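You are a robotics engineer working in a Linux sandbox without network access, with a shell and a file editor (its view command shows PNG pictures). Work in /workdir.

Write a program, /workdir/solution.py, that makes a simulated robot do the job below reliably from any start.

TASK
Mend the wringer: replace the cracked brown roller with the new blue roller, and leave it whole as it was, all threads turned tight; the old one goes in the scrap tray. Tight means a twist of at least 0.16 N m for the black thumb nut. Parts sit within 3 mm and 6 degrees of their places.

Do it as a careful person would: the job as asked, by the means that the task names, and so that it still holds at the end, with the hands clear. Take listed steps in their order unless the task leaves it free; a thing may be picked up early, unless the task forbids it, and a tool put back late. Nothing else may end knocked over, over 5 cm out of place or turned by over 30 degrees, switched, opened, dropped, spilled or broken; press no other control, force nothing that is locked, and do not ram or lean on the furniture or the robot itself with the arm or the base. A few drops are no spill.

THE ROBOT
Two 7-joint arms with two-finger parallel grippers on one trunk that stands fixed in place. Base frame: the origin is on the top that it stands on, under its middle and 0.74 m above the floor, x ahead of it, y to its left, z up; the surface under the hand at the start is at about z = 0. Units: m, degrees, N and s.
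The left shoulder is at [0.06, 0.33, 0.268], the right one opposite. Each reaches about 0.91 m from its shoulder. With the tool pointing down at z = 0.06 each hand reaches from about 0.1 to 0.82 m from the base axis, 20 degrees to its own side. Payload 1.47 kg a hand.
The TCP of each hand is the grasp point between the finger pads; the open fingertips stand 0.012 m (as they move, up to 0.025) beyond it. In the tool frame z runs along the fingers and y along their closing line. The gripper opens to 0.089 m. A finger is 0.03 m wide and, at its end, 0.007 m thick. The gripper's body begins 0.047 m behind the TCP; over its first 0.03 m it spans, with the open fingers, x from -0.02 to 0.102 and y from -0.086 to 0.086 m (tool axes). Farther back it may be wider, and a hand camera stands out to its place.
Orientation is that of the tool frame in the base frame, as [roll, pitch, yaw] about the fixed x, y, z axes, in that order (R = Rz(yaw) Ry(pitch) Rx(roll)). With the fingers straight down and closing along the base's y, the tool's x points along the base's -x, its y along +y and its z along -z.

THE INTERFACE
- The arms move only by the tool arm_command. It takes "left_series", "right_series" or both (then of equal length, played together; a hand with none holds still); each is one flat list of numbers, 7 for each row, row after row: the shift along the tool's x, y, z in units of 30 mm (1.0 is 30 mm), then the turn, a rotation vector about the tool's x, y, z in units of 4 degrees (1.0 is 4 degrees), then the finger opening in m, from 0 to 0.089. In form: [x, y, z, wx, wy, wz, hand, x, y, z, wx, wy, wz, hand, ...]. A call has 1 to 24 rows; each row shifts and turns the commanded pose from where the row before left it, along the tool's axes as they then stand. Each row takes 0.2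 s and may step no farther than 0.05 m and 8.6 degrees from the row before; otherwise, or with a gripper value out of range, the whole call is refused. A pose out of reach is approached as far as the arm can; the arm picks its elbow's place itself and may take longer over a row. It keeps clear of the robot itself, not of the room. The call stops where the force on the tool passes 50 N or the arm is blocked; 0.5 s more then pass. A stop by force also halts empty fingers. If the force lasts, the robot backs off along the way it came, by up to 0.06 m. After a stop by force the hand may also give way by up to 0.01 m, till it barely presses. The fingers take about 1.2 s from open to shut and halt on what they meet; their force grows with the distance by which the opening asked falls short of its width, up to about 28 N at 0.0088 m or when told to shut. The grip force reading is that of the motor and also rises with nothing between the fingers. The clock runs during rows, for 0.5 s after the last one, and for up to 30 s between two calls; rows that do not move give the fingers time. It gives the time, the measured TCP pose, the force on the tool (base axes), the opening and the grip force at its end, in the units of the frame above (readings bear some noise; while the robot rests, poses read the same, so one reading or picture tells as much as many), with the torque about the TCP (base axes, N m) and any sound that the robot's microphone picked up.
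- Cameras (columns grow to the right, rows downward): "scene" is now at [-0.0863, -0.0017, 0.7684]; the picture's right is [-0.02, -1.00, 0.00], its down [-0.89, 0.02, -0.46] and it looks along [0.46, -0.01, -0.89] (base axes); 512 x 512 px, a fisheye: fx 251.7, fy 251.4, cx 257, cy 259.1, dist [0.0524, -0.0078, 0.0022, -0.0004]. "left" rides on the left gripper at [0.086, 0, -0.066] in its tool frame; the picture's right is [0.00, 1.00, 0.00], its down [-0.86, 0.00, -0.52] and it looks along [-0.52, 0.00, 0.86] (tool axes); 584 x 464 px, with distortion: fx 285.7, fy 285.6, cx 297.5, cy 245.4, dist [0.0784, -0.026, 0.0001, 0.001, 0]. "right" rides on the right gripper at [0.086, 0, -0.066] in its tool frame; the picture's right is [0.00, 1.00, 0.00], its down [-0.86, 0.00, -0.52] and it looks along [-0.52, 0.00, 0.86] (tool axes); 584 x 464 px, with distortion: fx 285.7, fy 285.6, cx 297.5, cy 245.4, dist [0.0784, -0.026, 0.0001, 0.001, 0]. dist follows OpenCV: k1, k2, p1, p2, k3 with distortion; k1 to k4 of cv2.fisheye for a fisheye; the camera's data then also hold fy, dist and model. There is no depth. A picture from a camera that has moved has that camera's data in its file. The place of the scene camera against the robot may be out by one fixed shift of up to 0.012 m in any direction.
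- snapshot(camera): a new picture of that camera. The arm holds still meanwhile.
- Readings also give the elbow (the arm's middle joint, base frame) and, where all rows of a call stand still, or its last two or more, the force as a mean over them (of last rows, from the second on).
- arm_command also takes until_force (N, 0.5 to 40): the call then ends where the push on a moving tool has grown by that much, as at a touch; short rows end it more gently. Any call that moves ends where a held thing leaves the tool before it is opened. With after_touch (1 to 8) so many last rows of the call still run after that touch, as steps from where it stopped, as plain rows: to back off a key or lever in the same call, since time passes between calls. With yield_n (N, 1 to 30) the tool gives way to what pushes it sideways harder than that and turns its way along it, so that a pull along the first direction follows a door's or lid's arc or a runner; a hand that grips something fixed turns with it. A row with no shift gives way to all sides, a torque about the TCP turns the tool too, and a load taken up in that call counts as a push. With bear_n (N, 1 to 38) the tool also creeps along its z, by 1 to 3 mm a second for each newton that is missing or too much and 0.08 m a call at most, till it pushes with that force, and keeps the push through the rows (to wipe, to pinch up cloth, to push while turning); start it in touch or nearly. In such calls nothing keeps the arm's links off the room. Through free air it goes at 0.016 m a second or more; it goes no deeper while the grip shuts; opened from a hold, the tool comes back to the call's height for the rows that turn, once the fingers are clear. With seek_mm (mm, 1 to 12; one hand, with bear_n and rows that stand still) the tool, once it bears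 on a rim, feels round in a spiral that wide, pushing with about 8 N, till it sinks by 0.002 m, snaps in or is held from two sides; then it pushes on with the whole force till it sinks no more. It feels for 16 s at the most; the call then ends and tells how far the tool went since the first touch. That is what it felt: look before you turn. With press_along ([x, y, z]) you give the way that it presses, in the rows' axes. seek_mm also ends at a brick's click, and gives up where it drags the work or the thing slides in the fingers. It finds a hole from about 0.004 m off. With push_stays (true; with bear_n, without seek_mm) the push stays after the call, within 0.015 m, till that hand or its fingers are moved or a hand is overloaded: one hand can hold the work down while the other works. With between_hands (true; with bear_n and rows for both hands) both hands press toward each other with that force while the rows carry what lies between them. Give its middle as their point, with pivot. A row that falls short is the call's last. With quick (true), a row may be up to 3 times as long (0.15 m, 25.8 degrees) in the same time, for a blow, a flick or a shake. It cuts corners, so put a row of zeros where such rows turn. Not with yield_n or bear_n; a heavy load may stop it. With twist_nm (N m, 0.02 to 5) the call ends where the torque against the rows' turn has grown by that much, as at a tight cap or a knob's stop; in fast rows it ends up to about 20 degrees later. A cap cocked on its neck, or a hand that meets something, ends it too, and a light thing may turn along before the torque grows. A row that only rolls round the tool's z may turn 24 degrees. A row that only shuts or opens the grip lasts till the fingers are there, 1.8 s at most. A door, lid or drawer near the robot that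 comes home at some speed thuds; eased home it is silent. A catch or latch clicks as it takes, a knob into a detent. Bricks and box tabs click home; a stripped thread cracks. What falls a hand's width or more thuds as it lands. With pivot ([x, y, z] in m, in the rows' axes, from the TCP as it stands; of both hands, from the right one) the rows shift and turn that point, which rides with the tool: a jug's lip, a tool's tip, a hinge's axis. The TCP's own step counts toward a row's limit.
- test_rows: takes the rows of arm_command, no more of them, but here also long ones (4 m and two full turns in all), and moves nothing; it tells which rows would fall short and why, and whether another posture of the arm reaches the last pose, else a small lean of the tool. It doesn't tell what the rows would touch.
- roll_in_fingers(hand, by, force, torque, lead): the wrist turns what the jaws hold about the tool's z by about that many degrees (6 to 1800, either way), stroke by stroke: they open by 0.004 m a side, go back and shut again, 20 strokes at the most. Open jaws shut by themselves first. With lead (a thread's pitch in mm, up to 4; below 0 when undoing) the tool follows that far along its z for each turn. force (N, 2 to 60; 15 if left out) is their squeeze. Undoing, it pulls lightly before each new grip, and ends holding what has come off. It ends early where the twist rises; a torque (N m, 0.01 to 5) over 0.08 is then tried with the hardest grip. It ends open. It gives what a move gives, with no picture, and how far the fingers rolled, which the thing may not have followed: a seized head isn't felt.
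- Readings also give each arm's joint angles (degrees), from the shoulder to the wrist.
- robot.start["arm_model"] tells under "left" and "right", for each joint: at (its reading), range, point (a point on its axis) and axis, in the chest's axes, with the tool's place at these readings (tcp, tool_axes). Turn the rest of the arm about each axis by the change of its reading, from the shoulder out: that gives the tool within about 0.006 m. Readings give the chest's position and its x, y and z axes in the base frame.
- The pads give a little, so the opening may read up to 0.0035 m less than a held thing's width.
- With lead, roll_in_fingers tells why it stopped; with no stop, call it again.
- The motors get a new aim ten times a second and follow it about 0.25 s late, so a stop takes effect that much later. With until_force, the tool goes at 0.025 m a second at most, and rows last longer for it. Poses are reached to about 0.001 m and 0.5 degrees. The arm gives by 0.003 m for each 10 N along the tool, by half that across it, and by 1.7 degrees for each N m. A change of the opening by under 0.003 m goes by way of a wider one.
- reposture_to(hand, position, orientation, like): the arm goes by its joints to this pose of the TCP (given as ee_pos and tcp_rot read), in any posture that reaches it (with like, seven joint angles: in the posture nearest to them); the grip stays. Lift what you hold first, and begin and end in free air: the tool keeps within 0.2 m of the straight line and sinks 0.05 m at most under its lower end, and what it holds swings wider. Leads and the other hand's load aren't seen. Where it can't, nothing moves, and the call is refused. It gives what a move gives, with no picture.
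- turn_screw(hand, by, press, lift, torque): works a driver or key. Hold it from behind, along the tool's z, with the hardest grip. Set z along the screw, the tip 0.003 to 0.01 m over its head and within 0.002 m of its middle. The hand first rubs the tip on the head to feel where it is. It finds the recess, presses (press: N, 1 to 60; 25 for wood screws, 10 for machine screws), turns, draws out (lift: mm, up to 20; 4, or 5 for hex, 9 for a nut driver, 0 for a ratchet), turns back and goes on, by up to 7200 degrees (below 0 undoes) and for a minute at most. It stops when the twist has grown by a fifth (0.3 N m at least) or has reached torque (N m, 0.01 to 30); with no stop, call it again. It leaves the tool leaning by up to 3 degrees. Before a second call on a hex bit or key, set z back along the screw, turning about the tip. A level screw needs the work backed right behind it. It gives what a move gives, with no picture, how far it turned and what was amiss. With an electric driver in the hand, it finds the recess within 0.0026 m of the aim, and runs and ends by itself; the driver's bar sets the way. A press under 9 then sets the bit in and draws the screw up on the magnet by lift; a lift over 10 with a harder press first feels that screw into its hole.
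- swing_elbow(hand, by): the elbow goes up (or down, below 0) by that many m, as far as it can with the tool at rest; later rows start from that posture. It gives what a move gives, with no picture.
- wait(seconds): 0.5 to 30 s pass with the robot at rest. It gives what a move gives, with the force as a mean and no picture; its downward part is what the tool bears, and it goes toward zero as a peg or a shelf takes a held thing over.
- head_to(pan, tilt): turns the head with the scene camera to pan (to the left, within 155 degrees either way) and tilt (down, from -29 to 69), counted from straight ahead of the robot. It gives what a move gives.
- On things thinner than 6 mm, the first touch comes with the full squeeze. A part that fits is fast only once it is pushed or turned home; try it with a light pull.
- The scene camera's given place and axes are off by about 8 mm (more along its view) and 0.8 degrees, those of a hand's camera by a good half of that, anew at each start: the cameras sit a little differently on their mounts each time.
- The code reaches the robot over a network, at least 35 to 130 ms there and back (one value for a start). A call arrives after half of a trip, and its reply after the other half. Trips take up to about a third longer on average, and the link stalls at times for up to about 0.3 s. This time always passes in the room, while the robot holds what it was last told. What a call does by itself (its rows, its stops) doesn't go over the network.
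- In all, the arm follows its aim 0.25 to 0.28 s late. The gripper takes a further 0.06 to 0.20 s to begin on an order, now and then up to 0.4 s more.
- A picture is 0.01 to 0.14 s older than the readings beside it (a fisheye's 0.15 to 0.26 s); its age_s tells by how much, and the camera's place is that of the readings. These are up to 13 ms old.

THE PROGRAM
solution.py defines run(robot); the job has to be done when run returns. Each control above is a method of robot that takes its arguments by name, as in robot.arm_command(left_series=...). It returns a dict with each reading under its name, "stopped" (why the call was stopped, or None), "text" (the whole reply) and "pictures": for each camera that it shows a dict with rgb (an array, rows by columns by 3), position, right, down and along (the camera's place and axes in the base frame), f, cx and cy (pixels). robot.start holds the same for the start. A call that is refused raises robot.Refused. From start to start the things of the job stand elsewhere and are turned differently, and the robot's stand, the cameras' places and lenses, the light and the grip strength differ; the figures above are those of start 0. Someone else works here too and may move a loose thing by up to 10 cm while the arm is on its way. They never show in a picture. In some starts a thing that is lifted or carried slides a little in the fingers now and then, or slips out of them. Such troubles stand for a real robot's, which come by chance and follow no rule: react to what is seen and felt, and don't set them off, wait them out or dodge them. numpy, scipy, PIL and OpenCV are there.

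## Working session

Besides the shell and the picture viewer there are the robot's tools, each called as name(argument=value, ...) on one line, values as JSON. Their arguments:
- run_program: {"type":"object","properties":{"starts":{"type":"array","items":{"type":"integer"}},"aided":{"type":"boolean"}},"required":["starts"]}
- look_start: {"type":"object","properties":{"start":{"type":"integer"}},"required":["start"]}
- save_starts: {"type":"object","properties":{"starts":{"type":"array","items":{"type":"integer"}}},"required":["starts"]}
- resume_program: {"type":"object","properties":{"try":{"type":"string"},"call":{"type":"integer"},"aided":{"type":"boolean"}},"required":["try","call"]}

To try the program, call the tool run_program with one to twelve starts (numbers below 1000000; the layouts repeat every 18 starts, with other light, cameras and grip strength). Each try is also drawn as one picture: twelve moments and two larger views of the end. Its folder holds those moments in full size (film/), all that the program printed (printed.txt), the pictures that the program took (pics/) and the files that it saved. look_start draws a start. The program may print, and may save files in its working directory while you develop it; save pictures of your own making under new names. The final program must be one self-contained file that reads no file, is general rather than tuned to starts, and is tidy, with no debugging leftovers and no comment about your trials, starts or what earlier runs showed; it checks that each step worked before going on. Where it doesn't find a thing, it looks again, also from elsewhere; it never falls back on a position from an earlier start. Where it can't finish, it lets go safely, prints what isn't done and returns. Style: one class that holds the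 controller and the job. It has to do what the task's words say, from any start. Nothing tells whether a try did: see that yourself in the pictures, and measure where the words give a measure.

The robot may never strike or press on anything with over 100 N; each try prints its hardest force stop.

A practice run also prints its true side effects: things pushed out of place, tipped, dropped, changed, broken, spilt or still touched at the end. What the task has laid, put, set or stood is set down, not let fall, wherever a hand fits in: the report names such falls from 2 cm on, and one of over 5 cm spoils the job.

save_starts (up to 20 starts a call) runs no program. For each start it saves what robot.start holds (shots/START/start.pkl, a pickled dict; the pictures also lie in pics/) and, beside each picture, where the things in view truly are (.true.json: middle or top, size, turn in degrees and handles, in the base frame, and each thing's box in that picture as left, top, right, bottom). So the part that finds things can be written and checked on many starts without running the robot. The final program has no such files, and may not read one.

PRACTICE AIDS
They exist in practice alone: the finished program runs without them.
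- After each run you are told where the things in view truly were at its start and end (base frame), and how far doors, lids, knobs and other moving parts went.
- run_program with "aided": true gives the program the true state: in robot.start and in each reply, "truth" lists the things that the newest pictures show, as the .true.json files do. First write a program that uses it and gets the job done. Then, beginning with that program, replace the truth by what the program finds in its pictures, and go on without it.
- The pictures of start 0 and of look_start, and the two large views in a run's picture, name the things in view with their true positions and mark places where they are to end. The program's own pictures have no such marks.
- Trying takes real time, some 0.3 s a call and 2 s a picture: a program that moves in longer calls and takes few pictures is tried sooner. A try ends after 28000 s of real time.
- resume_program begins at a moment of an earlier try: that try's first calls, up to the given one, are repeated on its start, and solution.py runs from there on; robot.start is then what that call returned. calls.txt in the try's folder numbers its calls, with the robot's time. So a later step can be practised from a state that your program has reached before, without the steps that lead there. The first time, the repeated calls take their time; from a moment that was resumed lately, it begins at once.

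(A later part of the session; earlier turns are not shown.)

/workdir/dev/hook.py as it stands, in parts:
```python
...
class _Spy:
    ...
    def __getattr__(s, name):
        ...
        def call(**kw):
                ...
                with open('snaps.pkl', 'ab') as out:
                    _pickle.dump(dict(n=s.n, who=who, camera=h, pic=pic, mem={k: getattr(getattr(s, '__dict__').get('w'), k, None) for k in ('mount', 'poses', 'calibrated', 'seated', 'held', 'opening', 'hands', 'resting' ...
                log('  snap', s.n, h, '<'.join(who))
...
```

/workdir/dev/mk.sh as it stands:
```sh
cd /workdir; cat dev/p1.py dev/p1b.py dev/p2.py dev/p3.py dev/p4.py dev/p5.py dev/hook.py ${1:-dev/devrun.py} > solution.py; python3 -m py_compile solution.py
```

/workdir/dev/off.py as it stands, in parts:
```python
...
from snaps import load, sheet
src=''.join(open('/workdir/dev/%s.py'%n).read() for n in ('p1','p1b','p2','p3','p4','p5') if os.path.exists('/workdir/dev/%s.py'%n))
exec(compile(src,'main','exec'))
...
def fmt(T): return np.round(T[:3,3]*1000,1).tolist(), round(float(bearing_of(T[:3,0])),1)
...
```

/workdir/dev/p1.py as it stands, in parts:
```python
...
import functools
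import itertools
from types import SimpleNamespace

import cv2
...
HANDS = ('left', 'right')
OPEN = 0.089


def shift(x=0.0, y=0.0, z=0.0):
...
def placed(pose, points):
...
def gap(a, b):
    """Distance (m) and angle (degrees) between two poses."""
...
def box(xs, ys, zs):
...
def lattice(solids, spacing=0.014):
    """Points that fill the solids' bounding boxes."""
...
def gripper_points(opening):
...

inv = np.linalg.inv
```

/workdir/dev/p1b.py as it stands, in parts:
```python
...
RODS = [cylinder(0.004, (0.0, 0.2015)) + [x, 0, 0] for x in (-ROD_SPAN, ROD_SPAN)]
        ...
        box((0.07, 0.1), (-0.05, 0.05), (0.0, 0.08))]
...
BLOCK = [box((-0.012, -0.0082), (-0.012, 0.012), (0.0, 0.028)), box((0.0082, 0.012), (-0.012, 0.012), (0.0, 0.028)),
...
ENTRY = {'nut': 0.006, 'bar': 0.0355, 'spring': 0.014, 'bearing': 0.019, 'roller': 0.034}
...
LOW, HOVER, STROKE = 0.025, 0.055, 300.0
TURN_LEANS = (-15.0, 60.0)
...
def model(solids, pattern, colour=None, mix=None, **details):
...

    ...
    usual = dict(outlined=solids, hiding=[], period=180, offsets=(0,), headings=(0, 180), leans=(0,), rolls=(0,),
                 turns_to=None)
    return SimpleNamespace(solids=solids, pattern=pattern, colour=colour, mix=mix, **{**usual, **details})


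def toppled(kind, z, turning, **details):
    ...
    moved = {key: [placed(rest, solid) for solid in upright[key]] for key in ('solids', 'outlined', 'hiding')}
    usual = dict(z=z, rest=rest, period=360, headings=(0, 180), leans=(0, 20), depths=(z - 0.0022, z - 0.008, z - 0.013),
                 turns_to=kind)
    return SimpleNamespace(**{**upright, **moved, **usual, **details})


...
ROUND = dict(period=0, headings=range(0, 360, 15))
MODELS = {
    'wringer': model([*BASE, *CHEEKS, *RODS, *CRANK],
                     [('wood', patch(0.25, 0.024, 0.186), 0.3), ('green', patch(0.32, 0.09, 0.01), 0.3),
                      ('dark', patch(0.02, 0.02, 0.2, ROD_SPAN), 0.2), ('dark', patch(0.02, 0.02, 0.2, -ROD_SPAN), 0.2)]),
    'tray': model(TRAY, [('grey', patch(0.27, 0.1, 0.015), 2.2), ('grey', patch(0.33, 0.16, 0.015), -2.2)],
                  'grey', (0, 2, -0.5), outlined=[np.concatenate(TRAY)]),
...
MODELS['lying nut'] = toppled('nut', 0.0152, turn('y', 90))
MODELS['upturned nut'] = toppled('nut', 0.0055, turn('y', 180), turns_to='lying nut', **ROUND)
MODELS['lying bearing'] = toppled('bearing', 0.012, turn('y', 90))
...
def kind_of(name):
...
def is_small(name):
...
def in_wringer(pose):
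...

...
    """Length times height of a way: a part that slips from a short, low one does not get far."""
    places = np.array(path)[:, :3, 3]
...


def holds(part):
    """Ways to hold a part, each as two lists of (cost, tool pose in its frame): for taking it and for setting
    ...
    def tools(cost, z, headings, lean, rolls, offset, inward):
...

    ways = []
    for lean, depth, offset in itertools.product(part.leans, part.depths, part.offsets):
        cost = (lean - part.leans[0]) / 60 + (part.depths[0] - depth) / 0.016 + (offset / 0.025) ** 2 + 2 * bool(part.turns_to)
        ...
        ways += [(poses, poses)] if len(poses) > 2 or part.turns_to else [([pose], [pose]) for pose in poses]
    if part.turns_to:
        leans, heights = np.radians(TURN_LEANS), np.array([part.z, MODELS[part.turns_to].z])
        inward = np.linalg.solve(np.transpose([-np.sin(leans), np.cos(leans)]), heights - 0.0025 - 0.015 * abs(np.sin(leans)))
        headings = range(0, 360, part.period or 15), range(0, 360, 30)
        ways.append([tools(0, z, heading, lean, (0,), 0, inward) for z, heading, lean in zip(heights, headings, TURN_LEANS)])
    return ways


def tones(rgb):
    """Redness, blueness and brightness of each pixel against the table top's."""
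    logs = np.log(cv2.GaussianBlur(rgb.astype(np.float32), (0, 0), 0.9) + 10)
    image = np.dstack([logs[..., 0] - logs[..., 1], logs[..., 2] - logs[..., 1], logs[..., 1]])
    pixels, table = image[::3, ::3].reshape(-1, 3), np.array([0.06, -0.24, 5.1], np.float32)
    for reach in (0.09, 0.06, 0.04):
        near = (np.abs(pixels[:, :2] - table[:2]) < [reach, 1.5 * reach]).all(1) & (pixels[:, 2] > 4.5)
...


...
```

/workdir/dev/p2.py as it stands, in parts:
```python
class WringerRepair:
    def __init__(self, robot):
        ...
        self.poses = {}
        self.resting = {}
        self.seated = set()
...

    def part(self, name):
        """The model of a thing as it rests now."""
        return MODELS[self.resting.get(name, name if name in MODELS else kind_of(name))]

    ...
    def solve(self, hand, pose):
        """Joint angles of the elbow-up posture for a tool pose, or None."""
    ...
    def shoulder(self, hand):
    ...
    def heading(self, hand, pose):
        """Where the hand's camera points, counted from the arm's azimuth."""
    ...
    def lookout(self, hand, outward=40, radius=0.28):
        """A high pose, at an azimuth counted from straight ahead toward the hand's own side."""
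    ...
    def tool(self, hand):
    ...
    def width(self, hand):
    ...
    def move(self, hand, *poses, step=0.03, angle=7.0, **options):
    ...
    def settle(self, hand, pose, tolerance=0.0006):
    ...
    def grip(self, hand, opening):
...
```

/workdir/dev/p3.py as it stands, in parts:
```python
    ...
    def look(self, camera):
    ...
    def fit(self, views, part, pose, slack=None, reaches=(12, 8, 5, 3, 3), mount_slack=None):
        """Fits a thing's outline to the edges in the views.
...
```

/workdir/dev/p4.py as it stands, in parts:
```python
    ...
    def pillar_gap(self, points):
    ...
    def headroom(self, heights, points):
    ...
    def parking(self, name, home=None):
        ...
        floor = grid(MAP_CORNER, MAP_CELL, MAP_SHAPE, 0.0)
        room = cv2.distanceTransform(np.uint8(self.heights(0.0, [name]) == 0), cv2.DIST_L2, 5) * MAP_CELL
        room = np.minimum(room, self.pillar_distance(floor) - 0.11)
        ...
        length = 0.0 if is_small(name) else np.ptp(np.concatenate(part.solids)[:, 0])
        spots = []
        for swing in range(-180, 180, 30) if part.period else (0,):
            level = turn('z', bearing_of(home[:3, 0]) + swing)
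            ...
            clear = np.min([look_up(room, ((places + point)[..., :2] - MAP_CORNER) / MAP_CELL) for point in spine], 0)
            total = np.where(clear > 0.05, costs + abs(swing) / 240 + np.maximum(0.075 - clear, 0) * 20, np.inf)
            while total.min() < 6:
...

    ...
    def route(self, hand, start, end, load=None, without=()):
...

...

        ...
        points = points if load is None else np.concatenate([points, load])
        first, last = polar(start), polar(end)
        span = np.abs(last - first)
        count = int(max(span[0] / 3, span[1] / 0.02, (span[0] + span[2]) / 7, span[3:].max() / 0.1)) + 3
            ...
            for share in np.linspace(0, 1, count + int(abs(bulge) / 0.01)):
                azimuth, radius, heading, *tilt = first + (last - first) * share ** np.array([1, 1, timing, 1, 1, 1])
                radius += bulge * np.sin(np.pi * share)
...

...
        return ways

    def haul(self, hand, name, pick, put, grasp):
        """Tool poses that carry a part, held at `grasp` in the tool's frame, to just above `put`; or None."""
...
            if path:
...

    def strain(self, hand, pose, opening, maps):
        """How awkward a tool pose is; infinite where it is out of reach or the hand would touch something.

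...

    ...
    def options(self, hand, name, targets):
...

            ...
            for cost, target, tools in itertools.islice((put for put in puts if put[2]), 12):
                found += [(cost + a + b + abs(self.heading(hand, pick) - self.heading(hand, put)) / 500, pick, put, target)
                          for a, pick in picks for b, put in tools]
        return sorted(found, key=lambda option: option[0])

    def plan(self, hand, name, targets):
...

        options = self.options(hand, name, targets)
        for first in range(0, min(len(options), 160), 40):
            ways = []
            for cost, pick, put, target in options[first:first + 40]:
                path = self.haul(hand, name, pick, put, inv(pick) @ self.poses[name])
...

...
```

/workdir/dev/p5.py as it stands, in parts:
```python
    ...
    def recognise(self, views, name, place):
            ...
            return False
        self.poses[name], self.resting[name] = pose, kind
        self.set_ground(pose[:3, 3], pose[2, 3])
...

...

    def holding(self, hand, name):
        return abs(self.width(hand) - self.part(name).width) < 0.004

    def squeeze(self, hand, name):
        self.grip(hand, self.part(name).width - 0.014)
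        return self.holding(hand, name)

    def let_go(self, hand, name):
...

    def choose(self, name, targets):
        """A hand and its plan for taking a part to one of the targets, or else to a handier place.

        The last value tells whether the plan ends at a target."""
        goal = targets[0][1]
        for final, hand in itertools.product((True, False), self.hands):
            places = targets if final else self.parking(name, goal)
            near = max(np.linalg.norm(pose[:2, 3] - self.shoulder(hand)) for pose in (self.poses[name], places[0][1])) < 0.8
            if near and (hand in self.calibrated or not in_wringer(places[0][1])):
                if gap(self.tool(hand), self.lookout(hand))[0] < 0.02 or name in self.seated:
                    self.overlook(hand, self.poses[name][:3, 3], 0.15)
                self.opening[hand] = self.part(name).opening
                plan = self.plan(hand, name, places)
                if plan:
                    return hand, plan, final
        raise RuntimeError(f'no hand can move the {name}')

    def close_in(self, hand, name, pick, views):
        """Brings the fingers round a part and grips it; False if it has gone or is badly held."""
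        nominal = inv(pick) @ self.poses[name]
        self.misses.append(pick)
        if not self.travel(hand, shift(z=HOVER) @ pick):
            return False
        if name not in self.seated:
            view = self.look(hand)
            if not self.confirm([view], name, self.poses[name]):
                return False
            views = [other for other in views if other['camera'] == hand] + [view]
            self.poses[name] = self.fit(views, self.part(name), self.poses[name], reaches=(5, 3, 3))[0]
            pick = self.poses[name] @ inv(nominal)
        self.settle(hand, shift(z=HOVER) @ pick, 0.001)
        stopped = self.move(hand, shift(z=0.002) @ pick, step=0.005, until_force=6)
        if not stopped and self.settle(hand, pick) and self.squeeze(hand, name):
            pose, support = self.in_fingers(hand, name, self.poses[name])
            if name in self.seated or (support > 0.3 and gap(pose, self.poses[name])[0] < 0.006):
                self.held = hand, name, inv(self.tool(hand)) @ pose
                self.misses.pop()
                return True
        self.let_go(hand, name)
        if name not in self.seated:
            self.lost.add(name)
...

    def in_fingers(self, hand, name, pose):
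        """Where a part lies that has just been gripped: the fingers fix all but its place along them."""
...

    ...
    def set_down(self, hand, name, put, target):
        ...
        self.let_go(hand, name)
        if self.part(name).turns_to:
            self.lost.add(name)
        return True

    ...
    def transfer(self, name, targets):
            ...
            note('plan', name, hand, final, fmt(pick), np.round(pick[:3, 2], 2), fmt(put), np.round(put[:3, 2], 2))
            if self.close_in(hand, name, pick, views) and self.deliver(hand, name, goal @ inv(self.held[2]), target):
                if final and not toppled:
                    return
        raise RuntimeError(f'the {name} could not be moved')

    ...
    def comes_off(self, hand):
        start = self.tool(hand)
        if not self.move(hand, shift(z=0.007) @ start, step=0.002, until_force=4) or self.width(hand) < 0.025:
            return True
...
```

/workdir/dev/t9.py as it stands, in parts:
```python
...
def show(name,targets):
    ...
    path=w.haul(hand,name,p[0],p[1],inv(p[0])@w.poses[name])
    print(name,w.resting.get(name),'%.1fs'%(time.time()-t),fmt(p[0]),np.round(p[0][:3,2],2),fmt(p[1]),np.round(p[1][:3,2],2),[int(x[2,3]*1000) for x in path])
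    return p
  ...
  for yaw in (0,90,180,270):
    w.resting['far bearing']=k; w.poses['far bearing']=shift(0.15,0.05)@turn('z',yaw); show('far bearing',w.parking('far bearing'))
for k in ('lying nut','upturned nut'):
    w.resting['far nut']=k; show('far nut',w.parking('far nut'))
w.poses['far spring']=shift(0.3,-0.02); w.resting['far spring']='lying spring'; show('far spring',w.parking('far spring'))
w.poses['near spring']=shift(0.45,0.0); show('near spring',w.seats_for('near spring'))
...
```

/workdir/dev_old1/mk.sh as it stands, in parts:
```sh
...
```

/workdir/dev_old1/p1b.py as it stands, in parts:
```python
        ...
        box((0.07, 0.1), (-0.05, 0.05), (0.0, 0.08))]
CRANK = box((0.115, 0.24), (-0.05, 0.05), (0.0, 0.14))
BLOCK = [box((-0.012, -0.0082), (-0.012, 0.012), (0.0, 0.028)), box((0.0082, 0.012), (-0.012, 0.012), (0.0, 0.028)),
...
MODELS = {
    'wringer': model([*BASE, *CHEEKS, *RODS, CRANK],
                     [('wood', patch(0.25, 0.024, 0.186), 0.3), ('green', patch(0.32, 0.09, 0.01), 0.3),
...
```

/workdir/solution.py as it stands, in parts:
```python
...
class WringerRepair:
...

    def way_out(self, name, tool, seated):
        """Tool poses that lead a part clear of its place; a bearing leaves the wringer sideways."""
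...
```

View /tmp/m.png

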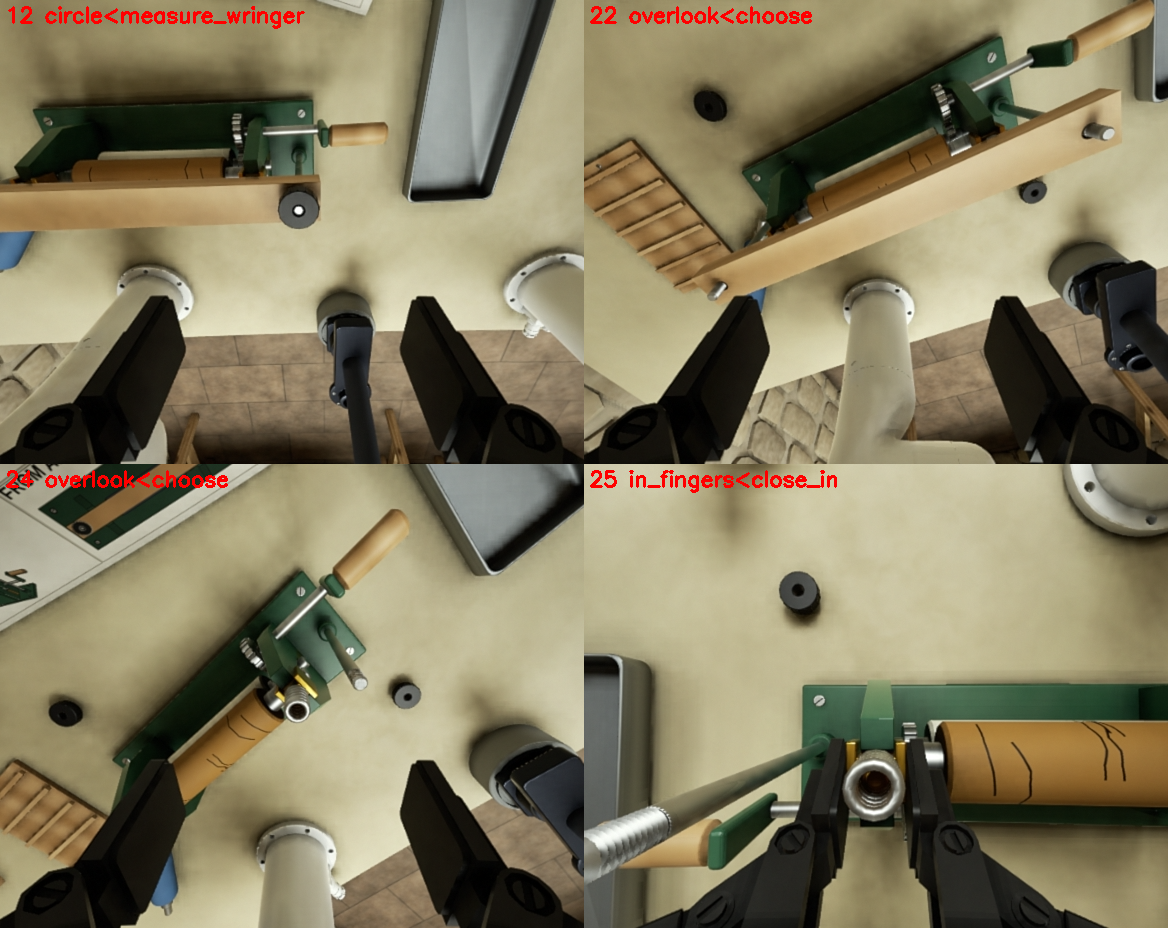

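```bash
cd /workdir && python3 - <<'EOF'
def sub(path, old, new, count=1):
    s=open(path).read()
    assert old in s, (path, old[:60])
    open(path,'w').write(s.replace(old,new,count))
sub('dev/p1b.py', "CRANK = box((0.115, 0.24), (-0.05, 0.05), (0.0, 0.14))", "CRANK = [box((0.115, 0.165), (-0.05, 0.05), (0.0, 0.085)), box((0.165, 0.24), (-0.05, 0.05), (0.0, 0.14))]")
sub('dev/p1b.py', "*RODS, CRANK]", "*RODS, *CRANK]")
sub('dev/p1b.py', "def holds(part):", """def effort(path):
    \"\"\"Length times height of a way: a part that slips from a short, low one does not get far.\"\"\"
    places = np.array(path)[:, :3, 3]
    return np.linalg.norm(np.diff(places, axis=0), axis=1) @ (places[1:, 2] + places[:-1, 2]) / 2


def holds(part):""")
s=open('dev/p4.py').read()
a=s.index("    def way_out("); b=s.index("    def strain(")
s=s[:a]+'''    def ways_out(self, hand, name, tool, load, seated):
        """Ways for the tool to lead a part clear of its place: upward, and out of the wringer then sideways."""
        up = shift(z=ENTRY[kind_of(name)] + 0.008 if seated else 0.02) @ tool
        ways = [[up]]
        if seated and kind_of(name) in ('bearing', 'roller'):
            heights, gripper = self.heights(0.01, [name]), gripper_points(self.opening[hand])
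            for side in (0.095, -0.095):
                steps = [shift(*self.poses['wringer'][:3, 1] * side * share) @ up for share in np.linspace(0.2, 1, 9)]
                room = min(self.headroom(heights, placed(step, np.concatenate([gripper, load]))) for step in steps)
                if room > 0.002 and self.pillar_gap(placed(steps[-1], load)) > 0.015 and self.solve(hand, steps[-1]) is not None:
                    ways.append([up, steps[-1]])
        return ways

    def haul(self, hand, name, pick, put, grasp):
        """Tool poses that carry a part, held at `grasp` in the tool's frame, to just above `put`; or None."""
        load, paths = placed(grasp, lattice(self.part(name).solids)), []
        for out, back in itertools.product(self.ways_out(hand, name, pick, load, name in self.seated),
                                           self.ways_out(hand, name, put, load, in_wringer(put @ grasp))):
            path = self.route(hand, out[-1], back[-1], load, [name])
            if path:
                paths.append([*out, *path, *back[::-1]])
        return min(paths, key=effort, default=None)

'''+s[b:]
s=s.replace("""                if path:
                    places = np.array(path)[:, :3, 3]
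                    effort = np.linalg.norm(np.diff(places, axis=0), axis=1) @ places[1:, 2]
                    ways.append((cost + 20 * effort, path, pick, put, target))
""","""                if path:
                    ways.append((cost + 20 * effort(path), path, pick, put, target))
""")
open('dev/p4.py','w').write(s)
EOF
cat >> dev/t9.py <<'EOF'
print('debug')
for name in ('far nut','far spring','near spring'):
    part=w.part(name); maps=[w.heights(m,[name]) for m in (0,0.005,0.01)]
    print(name, fmt(w.poses[name]), len(w.parking(name)), len(w.options(hand,name,w.parking(name))))
    for taking,setting in holds(part):
        print('  ',[(round(1000*w.headroom(maps[0],placed(w.poses[name]@t,gripper_points(part.opening))),1), w.solve(hand,w.poses[name]@t) is not None) for c,t in taking[:3]], [round(1000*w.headroom(maps[0]*0,placed(t,gripper_points(part.opening))),1) for c,t in setting[:1]])
EOF
python3 dev/t9.py | tail -n +8 | cut -c1-330
```

```text
{'far bearing', 'near bearing', 'old roller'}
far bearing None 3.0s ([306.6, 115.6, 141.7], 180.0) [-0.53  0.   -0.85] ([410.0, 181.7, 33.7], -90.0) [-0.   -0.53 -0.85] [168, 248, 244, 244, 232, 179, 179, 179, 179, 179, 158, 153, 137, 122, 121, 121, 53]
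near bearing None 4.5s ([306.7, 325.6, 141.7], 180.0) [-0.53  0.   -0.85] ([395.8, 440.1, 33.7], -120.0) [-0.27 -0.46 -0.85] [168, 168, 201, 188, 188, 182, 171, 155, 125, 68, 68, 63, 53, 53]
old roller None 18.9s ([295.0, 220.6, 118.0], -90.0) [-0.  0. -1.] ([362.0, -132.0, 40.0], 3.0) [ 0. -0. -1.] [159, 159, 159, 159, 159, 159, 159, 159, 159, 159, 159, 193, 193, 193, 197, 197, 197, 197, 197, 197, 197, 197, 255, 255, 255, 244, 244, 244, 193, 193, 193, 182, 135, 72, 59]
new roller None 24.4s ([178.8, 501.2, 27.0], -45.0) [-0. -0. -1.] ([295.0, 250.6, 109.0], -90.0) [-0.  0. -1.] [46, 235, 235, 235, 235, 235, 235, 174, 172, 172, 172, 172, 172, 172, 172, 172, 172, 172, 172, 150, 150, 150, 150, 150, 150, 150, 150, 150, 150, 150, 150, 150, 150, 150, 150, 150, 150, 150, 150]
near bearing None 0.5s ([395.8, 440.1, 33.7], -120.0) [-0.27 -0.46 -0.85] ([306.7, 325.6, 141.7], 180.0) [-0.53  0.   -0.85] [53, 53, 63, 68, 68, 125, 155, 171, 182, 188, 188, 201, 168, 168]
far bearing lying bearing 3.5s ([150.0, 50.0, 27.2], 180.0) [ 0.  0. -1.] ([170.0, -30.0, 27.2], 180.0) [ 0.  0. -1.] [47, 62, 62, 62, 62, 62, 59, 47, 47]
far bearing NONE
far bearing lying bearing 5.9s ([141.5, 50.0, 30.5], 180.0) [ 0.26  0.   -0.97] ([130.0, -134.3, 28.0], -90.0) [-0.   -0.87 -0.5 ] [50, 65, 67, 68, 68, 68, 68, 68, 68, 68, 68, 68, 68, 68, 68, 68, 68, 68, 68, 68, 78, 78, 78, 71, 59, 59, 59, 59, 59, 47]
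far bearing NONE
far bearing edgewise bearing 3.5s ([150.0, 50.0, 27.2], 180.0) [ 0.  0. -1.] ([170.0, -30.0, 27.2], 180.0) [ 0.  0. -1.] [47, 62, 62, 62, 62, 62, 59, 47, 47]
far bearing NONE
far bearing edgewise bearing 6.0s ([141.5, 50.0, 30.5], 180.0) [ 0.26  0.   -0.97] ([130.0, -134.3, 28.0], -90.0) [-0.   -0.87 -0.5 ] [50, 65, 67, 68, 68, 68, 68, 68, 68, 68, 68, 68, 68, 68, 68, 68, 68, 68, 68, 68, 78, 78, 78, 71, 59, 59, 59, 59, 59, 47]
far bearing NONE
far nut NONE
far nut NONE
far spring NONE
near spring NONE
debug
far nut ([170.3, 49.1, 0.0], 102.6) 151 0
   [(np.float64(-66.1), True), (np.float64(-66.1), True), (np.float64(-20.3), True)] [np.float64(3.7)]
   [(np.float64(-60.3), True), (np.float64(-60.3), True), (np.float64(-14.5), True)] [np.float64(9.5)]
   [(np.float64(-55.3), True), (np.float64(-55.3), True), (np.float64(-9.5), True)] [np.float64(14.5)]
   [(np.float64(-83.9), True), (np.float64(-94.3), True), (np.float64(-83.9), True)] [np.float64(-1.4)]
   [(np.float64(-78.4), True), (np.float64(-88.9), True), (np.float64(-78.4), True)] [np.float64(4.1)]
   [(np.float64(-73.7), True), (np.float64(-91.6), True), (np.float64(-73.7), True)] [np.float64(8.8)]
   [(np.float64(-54.0), True), (np.float64(-20.1), True), (np.float64(-20.1), True)] [np.float64(3.2)]
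far spring ([300.0, -20.0, 0.0], 0.0) 400 0
   [(np.float64(-137.2), True), (np.float64(-137.2), True)] [np.float64(2.8)]
   [(np.float64(-131.4), True), (np.float64(-131.4), True)] [np.float64(8.6)]
   [(np.float64(-126.4), True), (np.float64(-126.4), True)] [np.float64(13.6)]
   [(np.float64(-142.0), True), (np.float64(-142.0), True)] [np.float64(-2.0)]
   [(np.float64(-136.5), True), (np.float64(-136.5), True)] [np.float64(3.5)]
   [(np.float64(-131.8), True), (np.float64(-131.8), True)] [np.float64(8.2)]
   [(np.float64(-136.9), True), (np.float64(-136.9), True)] [np.float64(2.8)]
near spring ([450.0, 0.0, 0.0], 0.0) 158 0
   [(np.float64(-197.9), True), (np.float64(-197.9), True), (np.float64(-197.9), True)] [np.float64(12.6)]
```

```bash
cd /workdir && python3 - <<'EOF'
def sub(path, old, new, count=1):
    s=open(path).read()
    assert old in s, (path, old[:60])
    open(path,'w').write(s.replace(old,new,count))
sub('dev/p1b.py', """    \"\"\"Length times height of a way: a part that slips from a short, low one does not get far.\"\"\"
    places = np.array(path)[:, :3, 3]
    return np.linalg.norm(np.diff(places, axis=0), axis=1) @ (places[1:, 2] + places[:-1, 2]) / 2
""", """    \"\"\"Cost of carrying a part along a way: short and low is best.\"\"\"
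    places = np.array(path)[:, :3, 3]
    return 10 * np.linalg.norm(np.diff(places, axis=0), axis=1) @ (places[1:, 2] + places[:-1, 2]) + 12 * places[:, 2].max()
""")
sub('dev/p4.py', "cost + 20 * effort(path)", "cost + effort(path)")
sub('dev/p4.py', """                found += [(cost + a + b + abs(self.heading(hand, pick) - self.heading(hand, put)) / 500, pick, put, target)
                          for a, pick in picks for b, put in tools]
""", """                pairs = [(cost + a + b + abs(self.heading(hand, pick) - self.heading(hand, put)) / 500, pick, put)
                         for a, pick in picks for b, put in tools]
                found += [(total + 0.2 * rank, pick, put, target)
                          for rank, (total, pick, put) in enumerate(sorted(pairs, key=first))]
""")
sub('dev/p4.py', """        for first in range(0, min(len(options), 160), 40):""", """        for done in range(0, min(len(options), 160), 20):""")
sub('dev/p4.py', "options[first:first + 40]", "options[done:done + 20]")
import re
for f in ('p4','p5'):
    s=open('dev/%s.py'%f).read()
    s=re.sub(r"key=lambda (\w+): \1\[0\]", "key=first", s)
    open('dev/%s.py'%f,'w').write(s)
sub('dev/p1.py', "inv = np.linalg.inv\n", "")
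s=open('dev/p1.py').read().rstrip('\n')+'\n'
s=s.replace("OPEN = 0.089\n", "OPEN = 0.089\ninv, first = np.linalg.inv, operator.itemgetter(0)\n").replace("import itertools\n","import itertools\nimport operator\n")
open('dev/p1.py','w').write(s+'\n')
s=open('dev/p4.py').read()
s=s.replace("first, last = polar(start), polar(end)","origin, goal = polar(start), polar(end)").replace("np.abs(last - first)","np.abs(goal - origin)").replace("first + (last - first) *","origin + (goal - origin) *")
open('dev/p4.py','w').write(s)
s=open('dev/t9.py').read()
s=s[:s.index("print('debug')")].replace("shift(0.15,0.05)","shift(0.15,-0.1)").replace("shift(0.3,-0.02)","shift(0.2,-0.2)").replace("shift(0.45,0.0)","shift(0.25,0.65)")
open('dev/t9.py','w').write(s)
EOF
python3 dev/t9.py | tail -n +8 | cut -c1-250; sh dev/mk.sh
```

```text
{'near bearing', 'old roller', 'far bearing'}
far bearing None 1.7s ([306.6, 115.6, 141.7], 180.0) [-0.53  0.   -0.85] ([410.0, 181.7, 33.7], -90.0) [-0.   -0.53 -0.85] [168, 248, 244, 244, 232, 179, 179, 179, 179, 179, 158, 153, 137, 122, 121, 121, 53]
near bearing None 3.2s ([306.7, 325.6, 141.7], 180.0) [-0.53  0.   -0.85] ([395.8, 440.1, 33.7], -120.0) [-0.27 -0.46 -0.85] [168, 168, 201, 188, 188, 182, 171, 155, 125, 68, 68, 63, 53, 53]
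old roller None 7.2s ([295.0, 220.6, 118.0], 90.0) [ 0. -0. -1.] ([362.0, -132.0, 40.0], 3.0) [ 0. -0. -1.] [159, 159, 159, 159, 159, 182, 193, 255, 255, 255, 255, 255, 255, 255, 255, 241, 221, 197, 193, 193, 179, 135, 72, 59]
new roller None 11.5s ([178.8, 501.2, 27.0], -45.0) [-0. -0. -1.] ([295.0, 250.6, 109.0], -90.0) [-0.  0. -1.] [46, 235, 235, 235, 235, 235, 235, 174, 172, 172, 172, 172, 172, 172, 172, 172, 172, 172, 172, 150, 150, 150, 150, 150, 150, 150, 150, 150,
near bearing None 0.4s ([395.8, 440.1, 33.7], -120.0) [-0.27 -0.46 -0.85] ([306.7, 325.6, 141.7], 180.0) [-0.53  0.   -0.85] [53, 53, 63, 68, 68, 125, 155, 171, 182, 188, 188, 201, 168, 168]
far bearing lying bearing 2.3s ([158.5, -100.0, 30.5], -0.0) [-0.26 -0.   -0.97] ([130.0, -134.3, 28.0], -90.0) [-0.   -0.87 -0.5 ] [50, 50, 52, 53, 54, 55, 56, 56, 56, 56, 56, 56, 56, 56, 56, 56, 59, 47]
far bearing lying bearing 2.0s ([150.0, -91.5, 30.5], 90.0) [ 0.   -0.26 -0.97] ([142.1, -123.6, 28.0], 60.0) [ 0.43  0.75 -0.5 ] [50, 50, 52, 53, 54, 55, 56, 56, 56, 56, 56, 56, 55, 54, 53, 52, 48, 47]
far bearing lying bearing 3.1s ([141.5, -100.0, 30.5], 180.0) [ 0.26  0.   -0.97] ([130.0, -134.3, 28.0], -90.0) [-0.   -0.87 -0.5 ] [50, 50, 52, 53, 54, 55, 56, 56, 56, 56, 56, 56, 56, 56, 56, 56, 59, 47]
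far bearing lying bearing 3.4s ([150.0, -108.5, 30.5], -90.0) [-0.    0.26 -0.97] ([130.0, -134.3, 28.0], -90.0) [-0.   -0.87 -0.5 ] [50, 50, 52, 53, 54, 55, 56, 56, 56, 56, 56, 56, 56, 56, 56, 56, 59, 47]
far bearing edgewise bearing 3.0s ([158.5, -100.0, 30.5], -0.0) [-0.26 -0.   -0.97] ([130.0, -134.3, 28.0], -90.0) [-0.   -0.87 -0.5 ] [50, 50, 52, 53, 54, 55, 56, 56, 56, 56, 56, 56, 56, 56, 56, 56, 59, 47]
far bearing edgewise bearing 3.2s ([150.0, -91.5, 30.5], 90.0) [ 0.   -0.26 -0.97] ([142.1, -123.6, 28.0], 60.0) [ 0.43  0.75 -0.5 ] [50, 50, 52, 53, 54, 55, 56, 56, 56, 56, 56, 56, 55, 54, 53, 52, 48, 47]
far bearing edgewise bearing 3.1s ([141.5, -100.0, 30.5], 180.0) [ 0.26  0.   -0.97] ([130.0, -134.3, 28.0], -90.0) [-0.   -0.87 -0.5 ] [50, 50, 52, 53, 54, 55, 56, 56, 56, 56, 56, 56, 56, 56, 56, 56, 59, 47]
far bearing edgewise bearing 2.9s ([150.0, -108.5, 30.5], -90.0) [-0.    0.26 -0.97] ([130.0, -134.3, 28.0], -90.0) [-0.   -0.87 -0.5 ] [50, 50, 52, 53, 54, 55, 56, 56, 56, 56, 56, 56, 56, 56, 56, 56, 59, 47]
far nut NONE
far nut upturned nut 5.2s ([164.6, 46.1, 30.3], -152.4) [ 0.23  0.12 -0.97] ([153.6, 34.9, 27.9], 42.6) [ 0.64  0.59 -0.5 ] [50, 102, 104, 107, 108, 109, 110, 111, 111, 111, 111, 104, 104, 104, 104, 57, 57, 57, 57, 57, 57, 57, 57, 57, 56, 56, 56, 56,
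far spring lying spring 2.7s ([192.3, -200.0, 30.6], 180.0) [ 0.26  0.   -0.97] ([50.0, -151.1, 28.0], -90.0) [-0.   -0.87 -0.5 ] [50, 78, 80, 80, 66, 66, 66, 66, 66, 66, 60, 56, 56, 55, 55, 54, 54, 53, 53, 53, 53, 48]
near spring None 2.5s ([250.0, 650.0, 37.1], 45.0) [ 0. -0. -1.] ([295.0, 325.6, 173.1], -60.0) [-0. -0. -1.] [57, 67, 80, 80, 80, 80, 80, 80, 80, 80, 80, 80, 172, 200, 200, 224, 256, 256, 256, 256, 256, 256, 256, 244, 195]
```

```bash
cd /workdir && python3 - <<'EOF'
def sub(path, old, new, count=1):
    s=open(path).read()
    assert old in s, (path, old[:60])
    open(path,'w').write(s.replace(old,new,count))
sub('dev/p1b.py', """                 turns_to=None)
""", """                 turns_to=None, loose=False)
""")
sub('dev/p1b.py', """    usual = dict(z=z, rest=rest, period=360, headings=(0, 180), leans=(0, 20), depths=(z - 0.0022, z - 0.008, z - 0.013),
                 turns_to=kind)
    return SimpleNamespace(**{**upright, **moved, **usual, **details})
""", """    return SimpleNamespace(**{**upright, **moved, 'z': z, 'rest': rest, 'period': 360, 'turns_to': kind, **details})


def loosely(part):
    \"\"\"The model of a small part that is just to be fetched out of a corner, however it comes to lie in the fingers.\"\"\"
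    grips = dict(opening=0.052, headings=range(0, 360, 15), leans=(0, -25), depths=(part.z - 0.0075, part.z - 0.012))
    return SimpleNamespace(**{**vars(part), **grips, 'turns_to': None, 'loose': True})
""")
sub('dev/p1b.py', "turns_to='lying nut', **ROUND)", "turns_to='lying nut', period=0)")
s=open('dev/p1b.py').read()
a=s.index("    ways = []\n    for lean, depth, offset"); b=s.index("def tones(")
s=s[:a]+'''    if part.turns_to:
        leans, heights = np.radians(TURN_LEANS), np.array([part.z, MODELS[part.turns_to].z])
        inward = np.linalg.solve(np.transpose([-np.sin(leans), np.cos(leans)]), heights - 0.0025 - 0.015 * abs(np.sin(leans)))
        headings = range(0, 360, part.period or 15), range(0, 360, 30)
        return [[tools(0, z, heading, lean, (0,), 0, inward) for z, heading, lean in zip(heights, headings, TURN_LEANS)]]
    ways = []
    for lean, depth, offset in itertools.product(part.leans, part.depths, part.offsets):
        cost = abs(lean - part.leans[0]) / 60 + (part.depths[0] - depth) / 0.016 + (offset / 0.025) ** 2
        poses = tools(cost, part.z, part.headings, lean, part.rolls, offset, (0, depth))
        ways += [(poses, poses)] if len(poses) > 2 else [([pose], [pose]) for pose in poses]
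    return ways


'''+s[b:]
open('dev/p1b.py','w').write(s)
sub('dev/p2.py', "self.resting = {}", "self.models = {}")
sub('dev/p2.py', "return MODELS[self.resting.get(name, name if name in MODELS else kind_of(name))]", "return self.models.get(name) or MODELS.get(name) or MODELS[kind_of(name)]")
sub('dev/p4.py', "gripper_points(self.opening[hand])\n            for side", "gripper_points(self.part(name).opening)\n            for side")
sub('dev/p4.py', "np.maximum(0.075 - clear, 0) * 20", "np.maximum(roomy - clear, 0) * 20")
sub('dev/p4.py', "        spots = []\n", "        roomy, spots = 0.14 if part.loose else 0.075, []\n")
sub('dev/p5.py', "self.poses[name], self.resting[name] = pose, kind", "self.poses[name], self.models[name] = pose, MODELS[kind]")
sub('dev/p5.py', """    def holding(self, hand, name):
        return abs(self.width(hand) - self.part(name).width) < 0.004

    def squeeze(self, hand, name):
        self.grip(hand, self.part(name).width - 0.014)
        return self.holding(hand, name)
""", """    def holding(self, hand):
        return self.width(hand) > self.opening[hand] + 0.006

    def squeeze(self, hand, name):
        part = self.part(name)
        self.grip(hand, 0.0 if part.loose else part.width - 0.014)
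        return self.holding(hand) and (part.loose or abs(self.width(hand) - part.width) < 0.004)
""")
s=open('dev/p5.py').read().replace("self.holding(hand, name)","self.holding(hand)").replace("or self.width(hand) < 0.025","or not self.holding(hand)")
a=s.index("    def choose("); b=s.index("    def in_fingers(")
s=s[:a]+'''    def choose(self, name, targets):
        """A hand and its plan for taking a part to one of the targets, or else to a handier place.

        The last value tells whether the plan ends at a target."""
        for final in (True, False):
            if not final and is_small(name) and name not in self.seated:
                self.models[name] = loosely(self.part(name))
            places = targets if final or not targets else self.parking(name, targets[0][1])
            for hand in self.hands if places else ():
                farthest = max(np.linalg.norm(pose[:2, 3] - self.shoulder(hand)) for pose in (self.poses[name], places[0][1]))
                if farthest < 0.8 and (hand in self.calibrated or not in_wringer(places[0][1])):
                    if gap(self.tool(hand), self.lookout(hand))[0] < 0.02 or name in self.seated:
                        self.overlook(hand, self.poses[name][:3, 3], 0.15)
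                    self.opening[hand] = self.part(name).opening
                    plan = self.plan(hand, name, places)
                    if plan:
                        return hand, plan, final
        raise RuntimeError(f'no hand can move the {name}')

    def close_in(self, hand, name, pick, views):
        """Brings the fingers round a part and grips it; False if it has gone or is badly held."""
        nominal, part = inv(pick) @ self.poses[name], self.part(name)
        if not self.travel(hand, shift(z=HOVER) @ pick):
            self.misses.append(pick)
            return False
        if name not in self.seated:
            view = self.look(hand)
            if not self.confirm([view], name, self.poses[name]):
                self.misses.append(pick)
                return False
            views = [other for other in views if other['camera'] == hand] + [view]
            self.poses[name] = self.fit(views, part, self.poses[name], reaches=(5, 3, 3))[0]
            pick = self.poses[name] @ inv(nominal)
        self.settle(hand, shift(z=HOVER) @ pick, 0.001)
        stopped = self.move(hand, shift(z=0.002) @ pick, step=0.005, until_force=6)
        if not stopped and self.settle(hand, pick) and self.squeeze(hand, name):
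            pose, support = (self.poses[name], 1.0) if part.loose else self.in_fingers(hand, name, self.poses[name])
            if name in self.seated or (support > 0.3 and gap(pose, self.poses[name])[0] < 0.006):
                self.held = hand, name, inv(self.tool(hand)) @ pose
                return True
        self.misses.append(pick)
        self.let_go(hand, name)
        return False

'''+s[b:]
s=s.replace("""        if self.part(name).turns_to:
            self.lost.add(name)""","""        if self.part(name).turns_to or self.part(name).loose:
            self.lost.add(name)""")
s=s.replace("""            if self.close_in(hand, name, pick, views) and self.deliver(hand, name, goal @ inv(self.held[2]), target):
                if final and not toppled:
                    return
""","""            if not self.close_in(hand, name, pick, views):
                self.lost |= {name} - self.seated
            elif self.deliver(hand, name, goal @ inv(self.held[2]), target) and final and not toppled:
                return
""")
open('dev/p5.py','w').write(s)
sub('dev/hook.py', "'resting'", "'models'")
s=open('dev/t9.py').read().replace("w.resting.get(name)","w.part(name).turns_to")
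import re
s=re.sub(r"w\.resting\[('[a-z ]+')\]=([a-z]+|'[a-z ]+');", r"w.models[\1]=MODELS[\2];", s)
open('dev/t9.py','w').write(s)
EOF
cat > dev/t10.py <<'EOF'
exec(open('/workdir/dev/t9.py').read().split("print(w.seated)")[0])
n='far bearing'; w.opening[hand]=0.036
for c,pick,put,t in w.options(hand,n,w.parking(n)):
    g=inv(pick)@w.poses[n]; p=w.haul(hand,n,pick,put,g)
    print(round(c,2),fmt(pick)[1],fmt(put),p and round(effort(p),2),p and max(int(x[2,3]*1000) for x in p),len(w.ways_out(hand,n,pick,placed(g,lattice(w.part(n).solids)),True)))
w.models['far nut']=loosely(MODELS['lying nut']); show('far nut',w.parking('far nut'))
EOF
python3 dev/t10.py | tail -n +8 | cut -c1-250; sh dev/mk.sh
```

```text
2.09 180.0 ([160.1, -115.8, 33.7], 150.0) 4.86 253 1
2.1 180.0 ([161.7, -110.0, 33.7], 180.0) 4.87 253 1
2.17 180.0 ([140.1, -155.8, 33.7], 150.0) 4.88 253 1
2.18 180.0 ([141.7, -150.0, 33.7], 180.0) 4.92 253 1
2.26 180.0 ([410.0, 181.7, 33.7], -90.0) 4.18 248 1
2.31 180.0 ([410.0, 221.7, 33.7], -90.0) 4.23 248 1
2.39 -0.0 ([158.3, -30.0, 33.7], -0.0) 4.39 248 1
2.44 -0.0 ([159.9, -35.8, 33.7], 30.0) 4.67 253 1
2.48 180.0 ([140.1, -144.2, 33.7], -150.0) 4.86 253 1
2.5 -0.0 ([138.3, -110.0, 33.7], -0.0) 4.8 253 1
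2.56 -0.0 ([118.3, -150.0, 33.7], -0.0) 4.92 253 1
2.66 -0.0 ([410.0, 181.7, 33.7], -90.0) 4.25 248 1
2.66 -0.0 ([159.9, -24.2, 33.7], -30.0) 4.34 248 1
2.73 -0.0 ([410.0, 221.7, 33.7], -90.0) 4.29 248 1
2.97 180.0 ([430.0, 281.7, 33.7], -90.0) 4.86 249 1
3.41 180.0 ([170.0, -41.7, 33.7], 90.0) 4.78 253 1
3.42 -0.0 ([430.0, 281.7, 33.7], -90.0) 4.79 248 1
3.93 -0.0 ([164.2, -19.9, 33.7], -60.0) 4.6 253 1
5.05 180.0 ([410.0, 141.7, 33.7], -90.0) 4.16 248 1
5.26 -0.0 ([424.2, 259.9, 33.7], 60.0) 4.68 248 1
5.31 -0.0 ([430.0, 258.3, 33.7], 90.0) 5.57 279 1
5.36 180.0 ([430.0, 258.3, 33.7], 90.0) 5.53 279 1
5.43 -0.0 ([410.0, 141.7, 33.7], -90.0) 4.23 248 1
5.56 180.0 ([424.2, 259.9, 33.7], 60.0) 4.63 248 1
far nut None 2.4s ([170.3, 49.1, 32.2], 177.6) [ 0.  0. -1.] ([170.0, 50.0, 32.2], 177.6) [ 0.  0. -1.] [52, 52, 52, 52, 52]
```

```bash
cd /workdir && python3 - <<'EOF'
def sub(path, old, new, count=1):
    s=open(path).read()
    assert old in s, (path, old[:60])
    open(path,'w').write(s.replace(old,new,count))
sub('dev/p4.py', "np.linspace(0.2, 1, 9)", "np.linspace(0.4, 1, 7)")
sub('dev/p4.py', "np.uint8(self.heights(0.0, [name]) == 0)", "np.uint8(self.heights(0.0, [] if part.loose else [name]) == 0)")
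EOF
python3 dev/t10.py | tail -n +8 | cut -c1-250 | sed -n '1,8p;25p'; sh dev/mk.sh
```

```text
2.09 180.0 ([160.1, -115.8, 33.7], 150.0) 4.86 253 1
2.1 180.0 ([161.7, -110.0, 33.7], 180.0) 4.87 253 1
2.17 180.0 ([140.1, -155.8, 33.7], 150.0) 4.88 253 1
2.18 180.0 ([141.7, -150.0, 33.7], 180.0) 4.92 253 1
2.26 180.0 ([410.0, 181.7, 33.7], -90.0) 4.18 248 1
2.31 180.0 ([410.0, 221.7, 33.7], -90.0) 4.23 248 1
2.39 -0.0 ([158.3, -30.0, 33.7], -0.0) 2.79 168 2
2.44 -0.0 ([159.9, -35.8, 33.7], 30.0) 2.8 168 2
far nut None 3.4s ([170.3, 49.1, 32.2], -167.4) [-0.  0. -1.] ([170.0, -30.0, 32.2], -167.4) [-0.  0. -1.] [52, 111, 68, 68, 68, 68, 52, 52]
```

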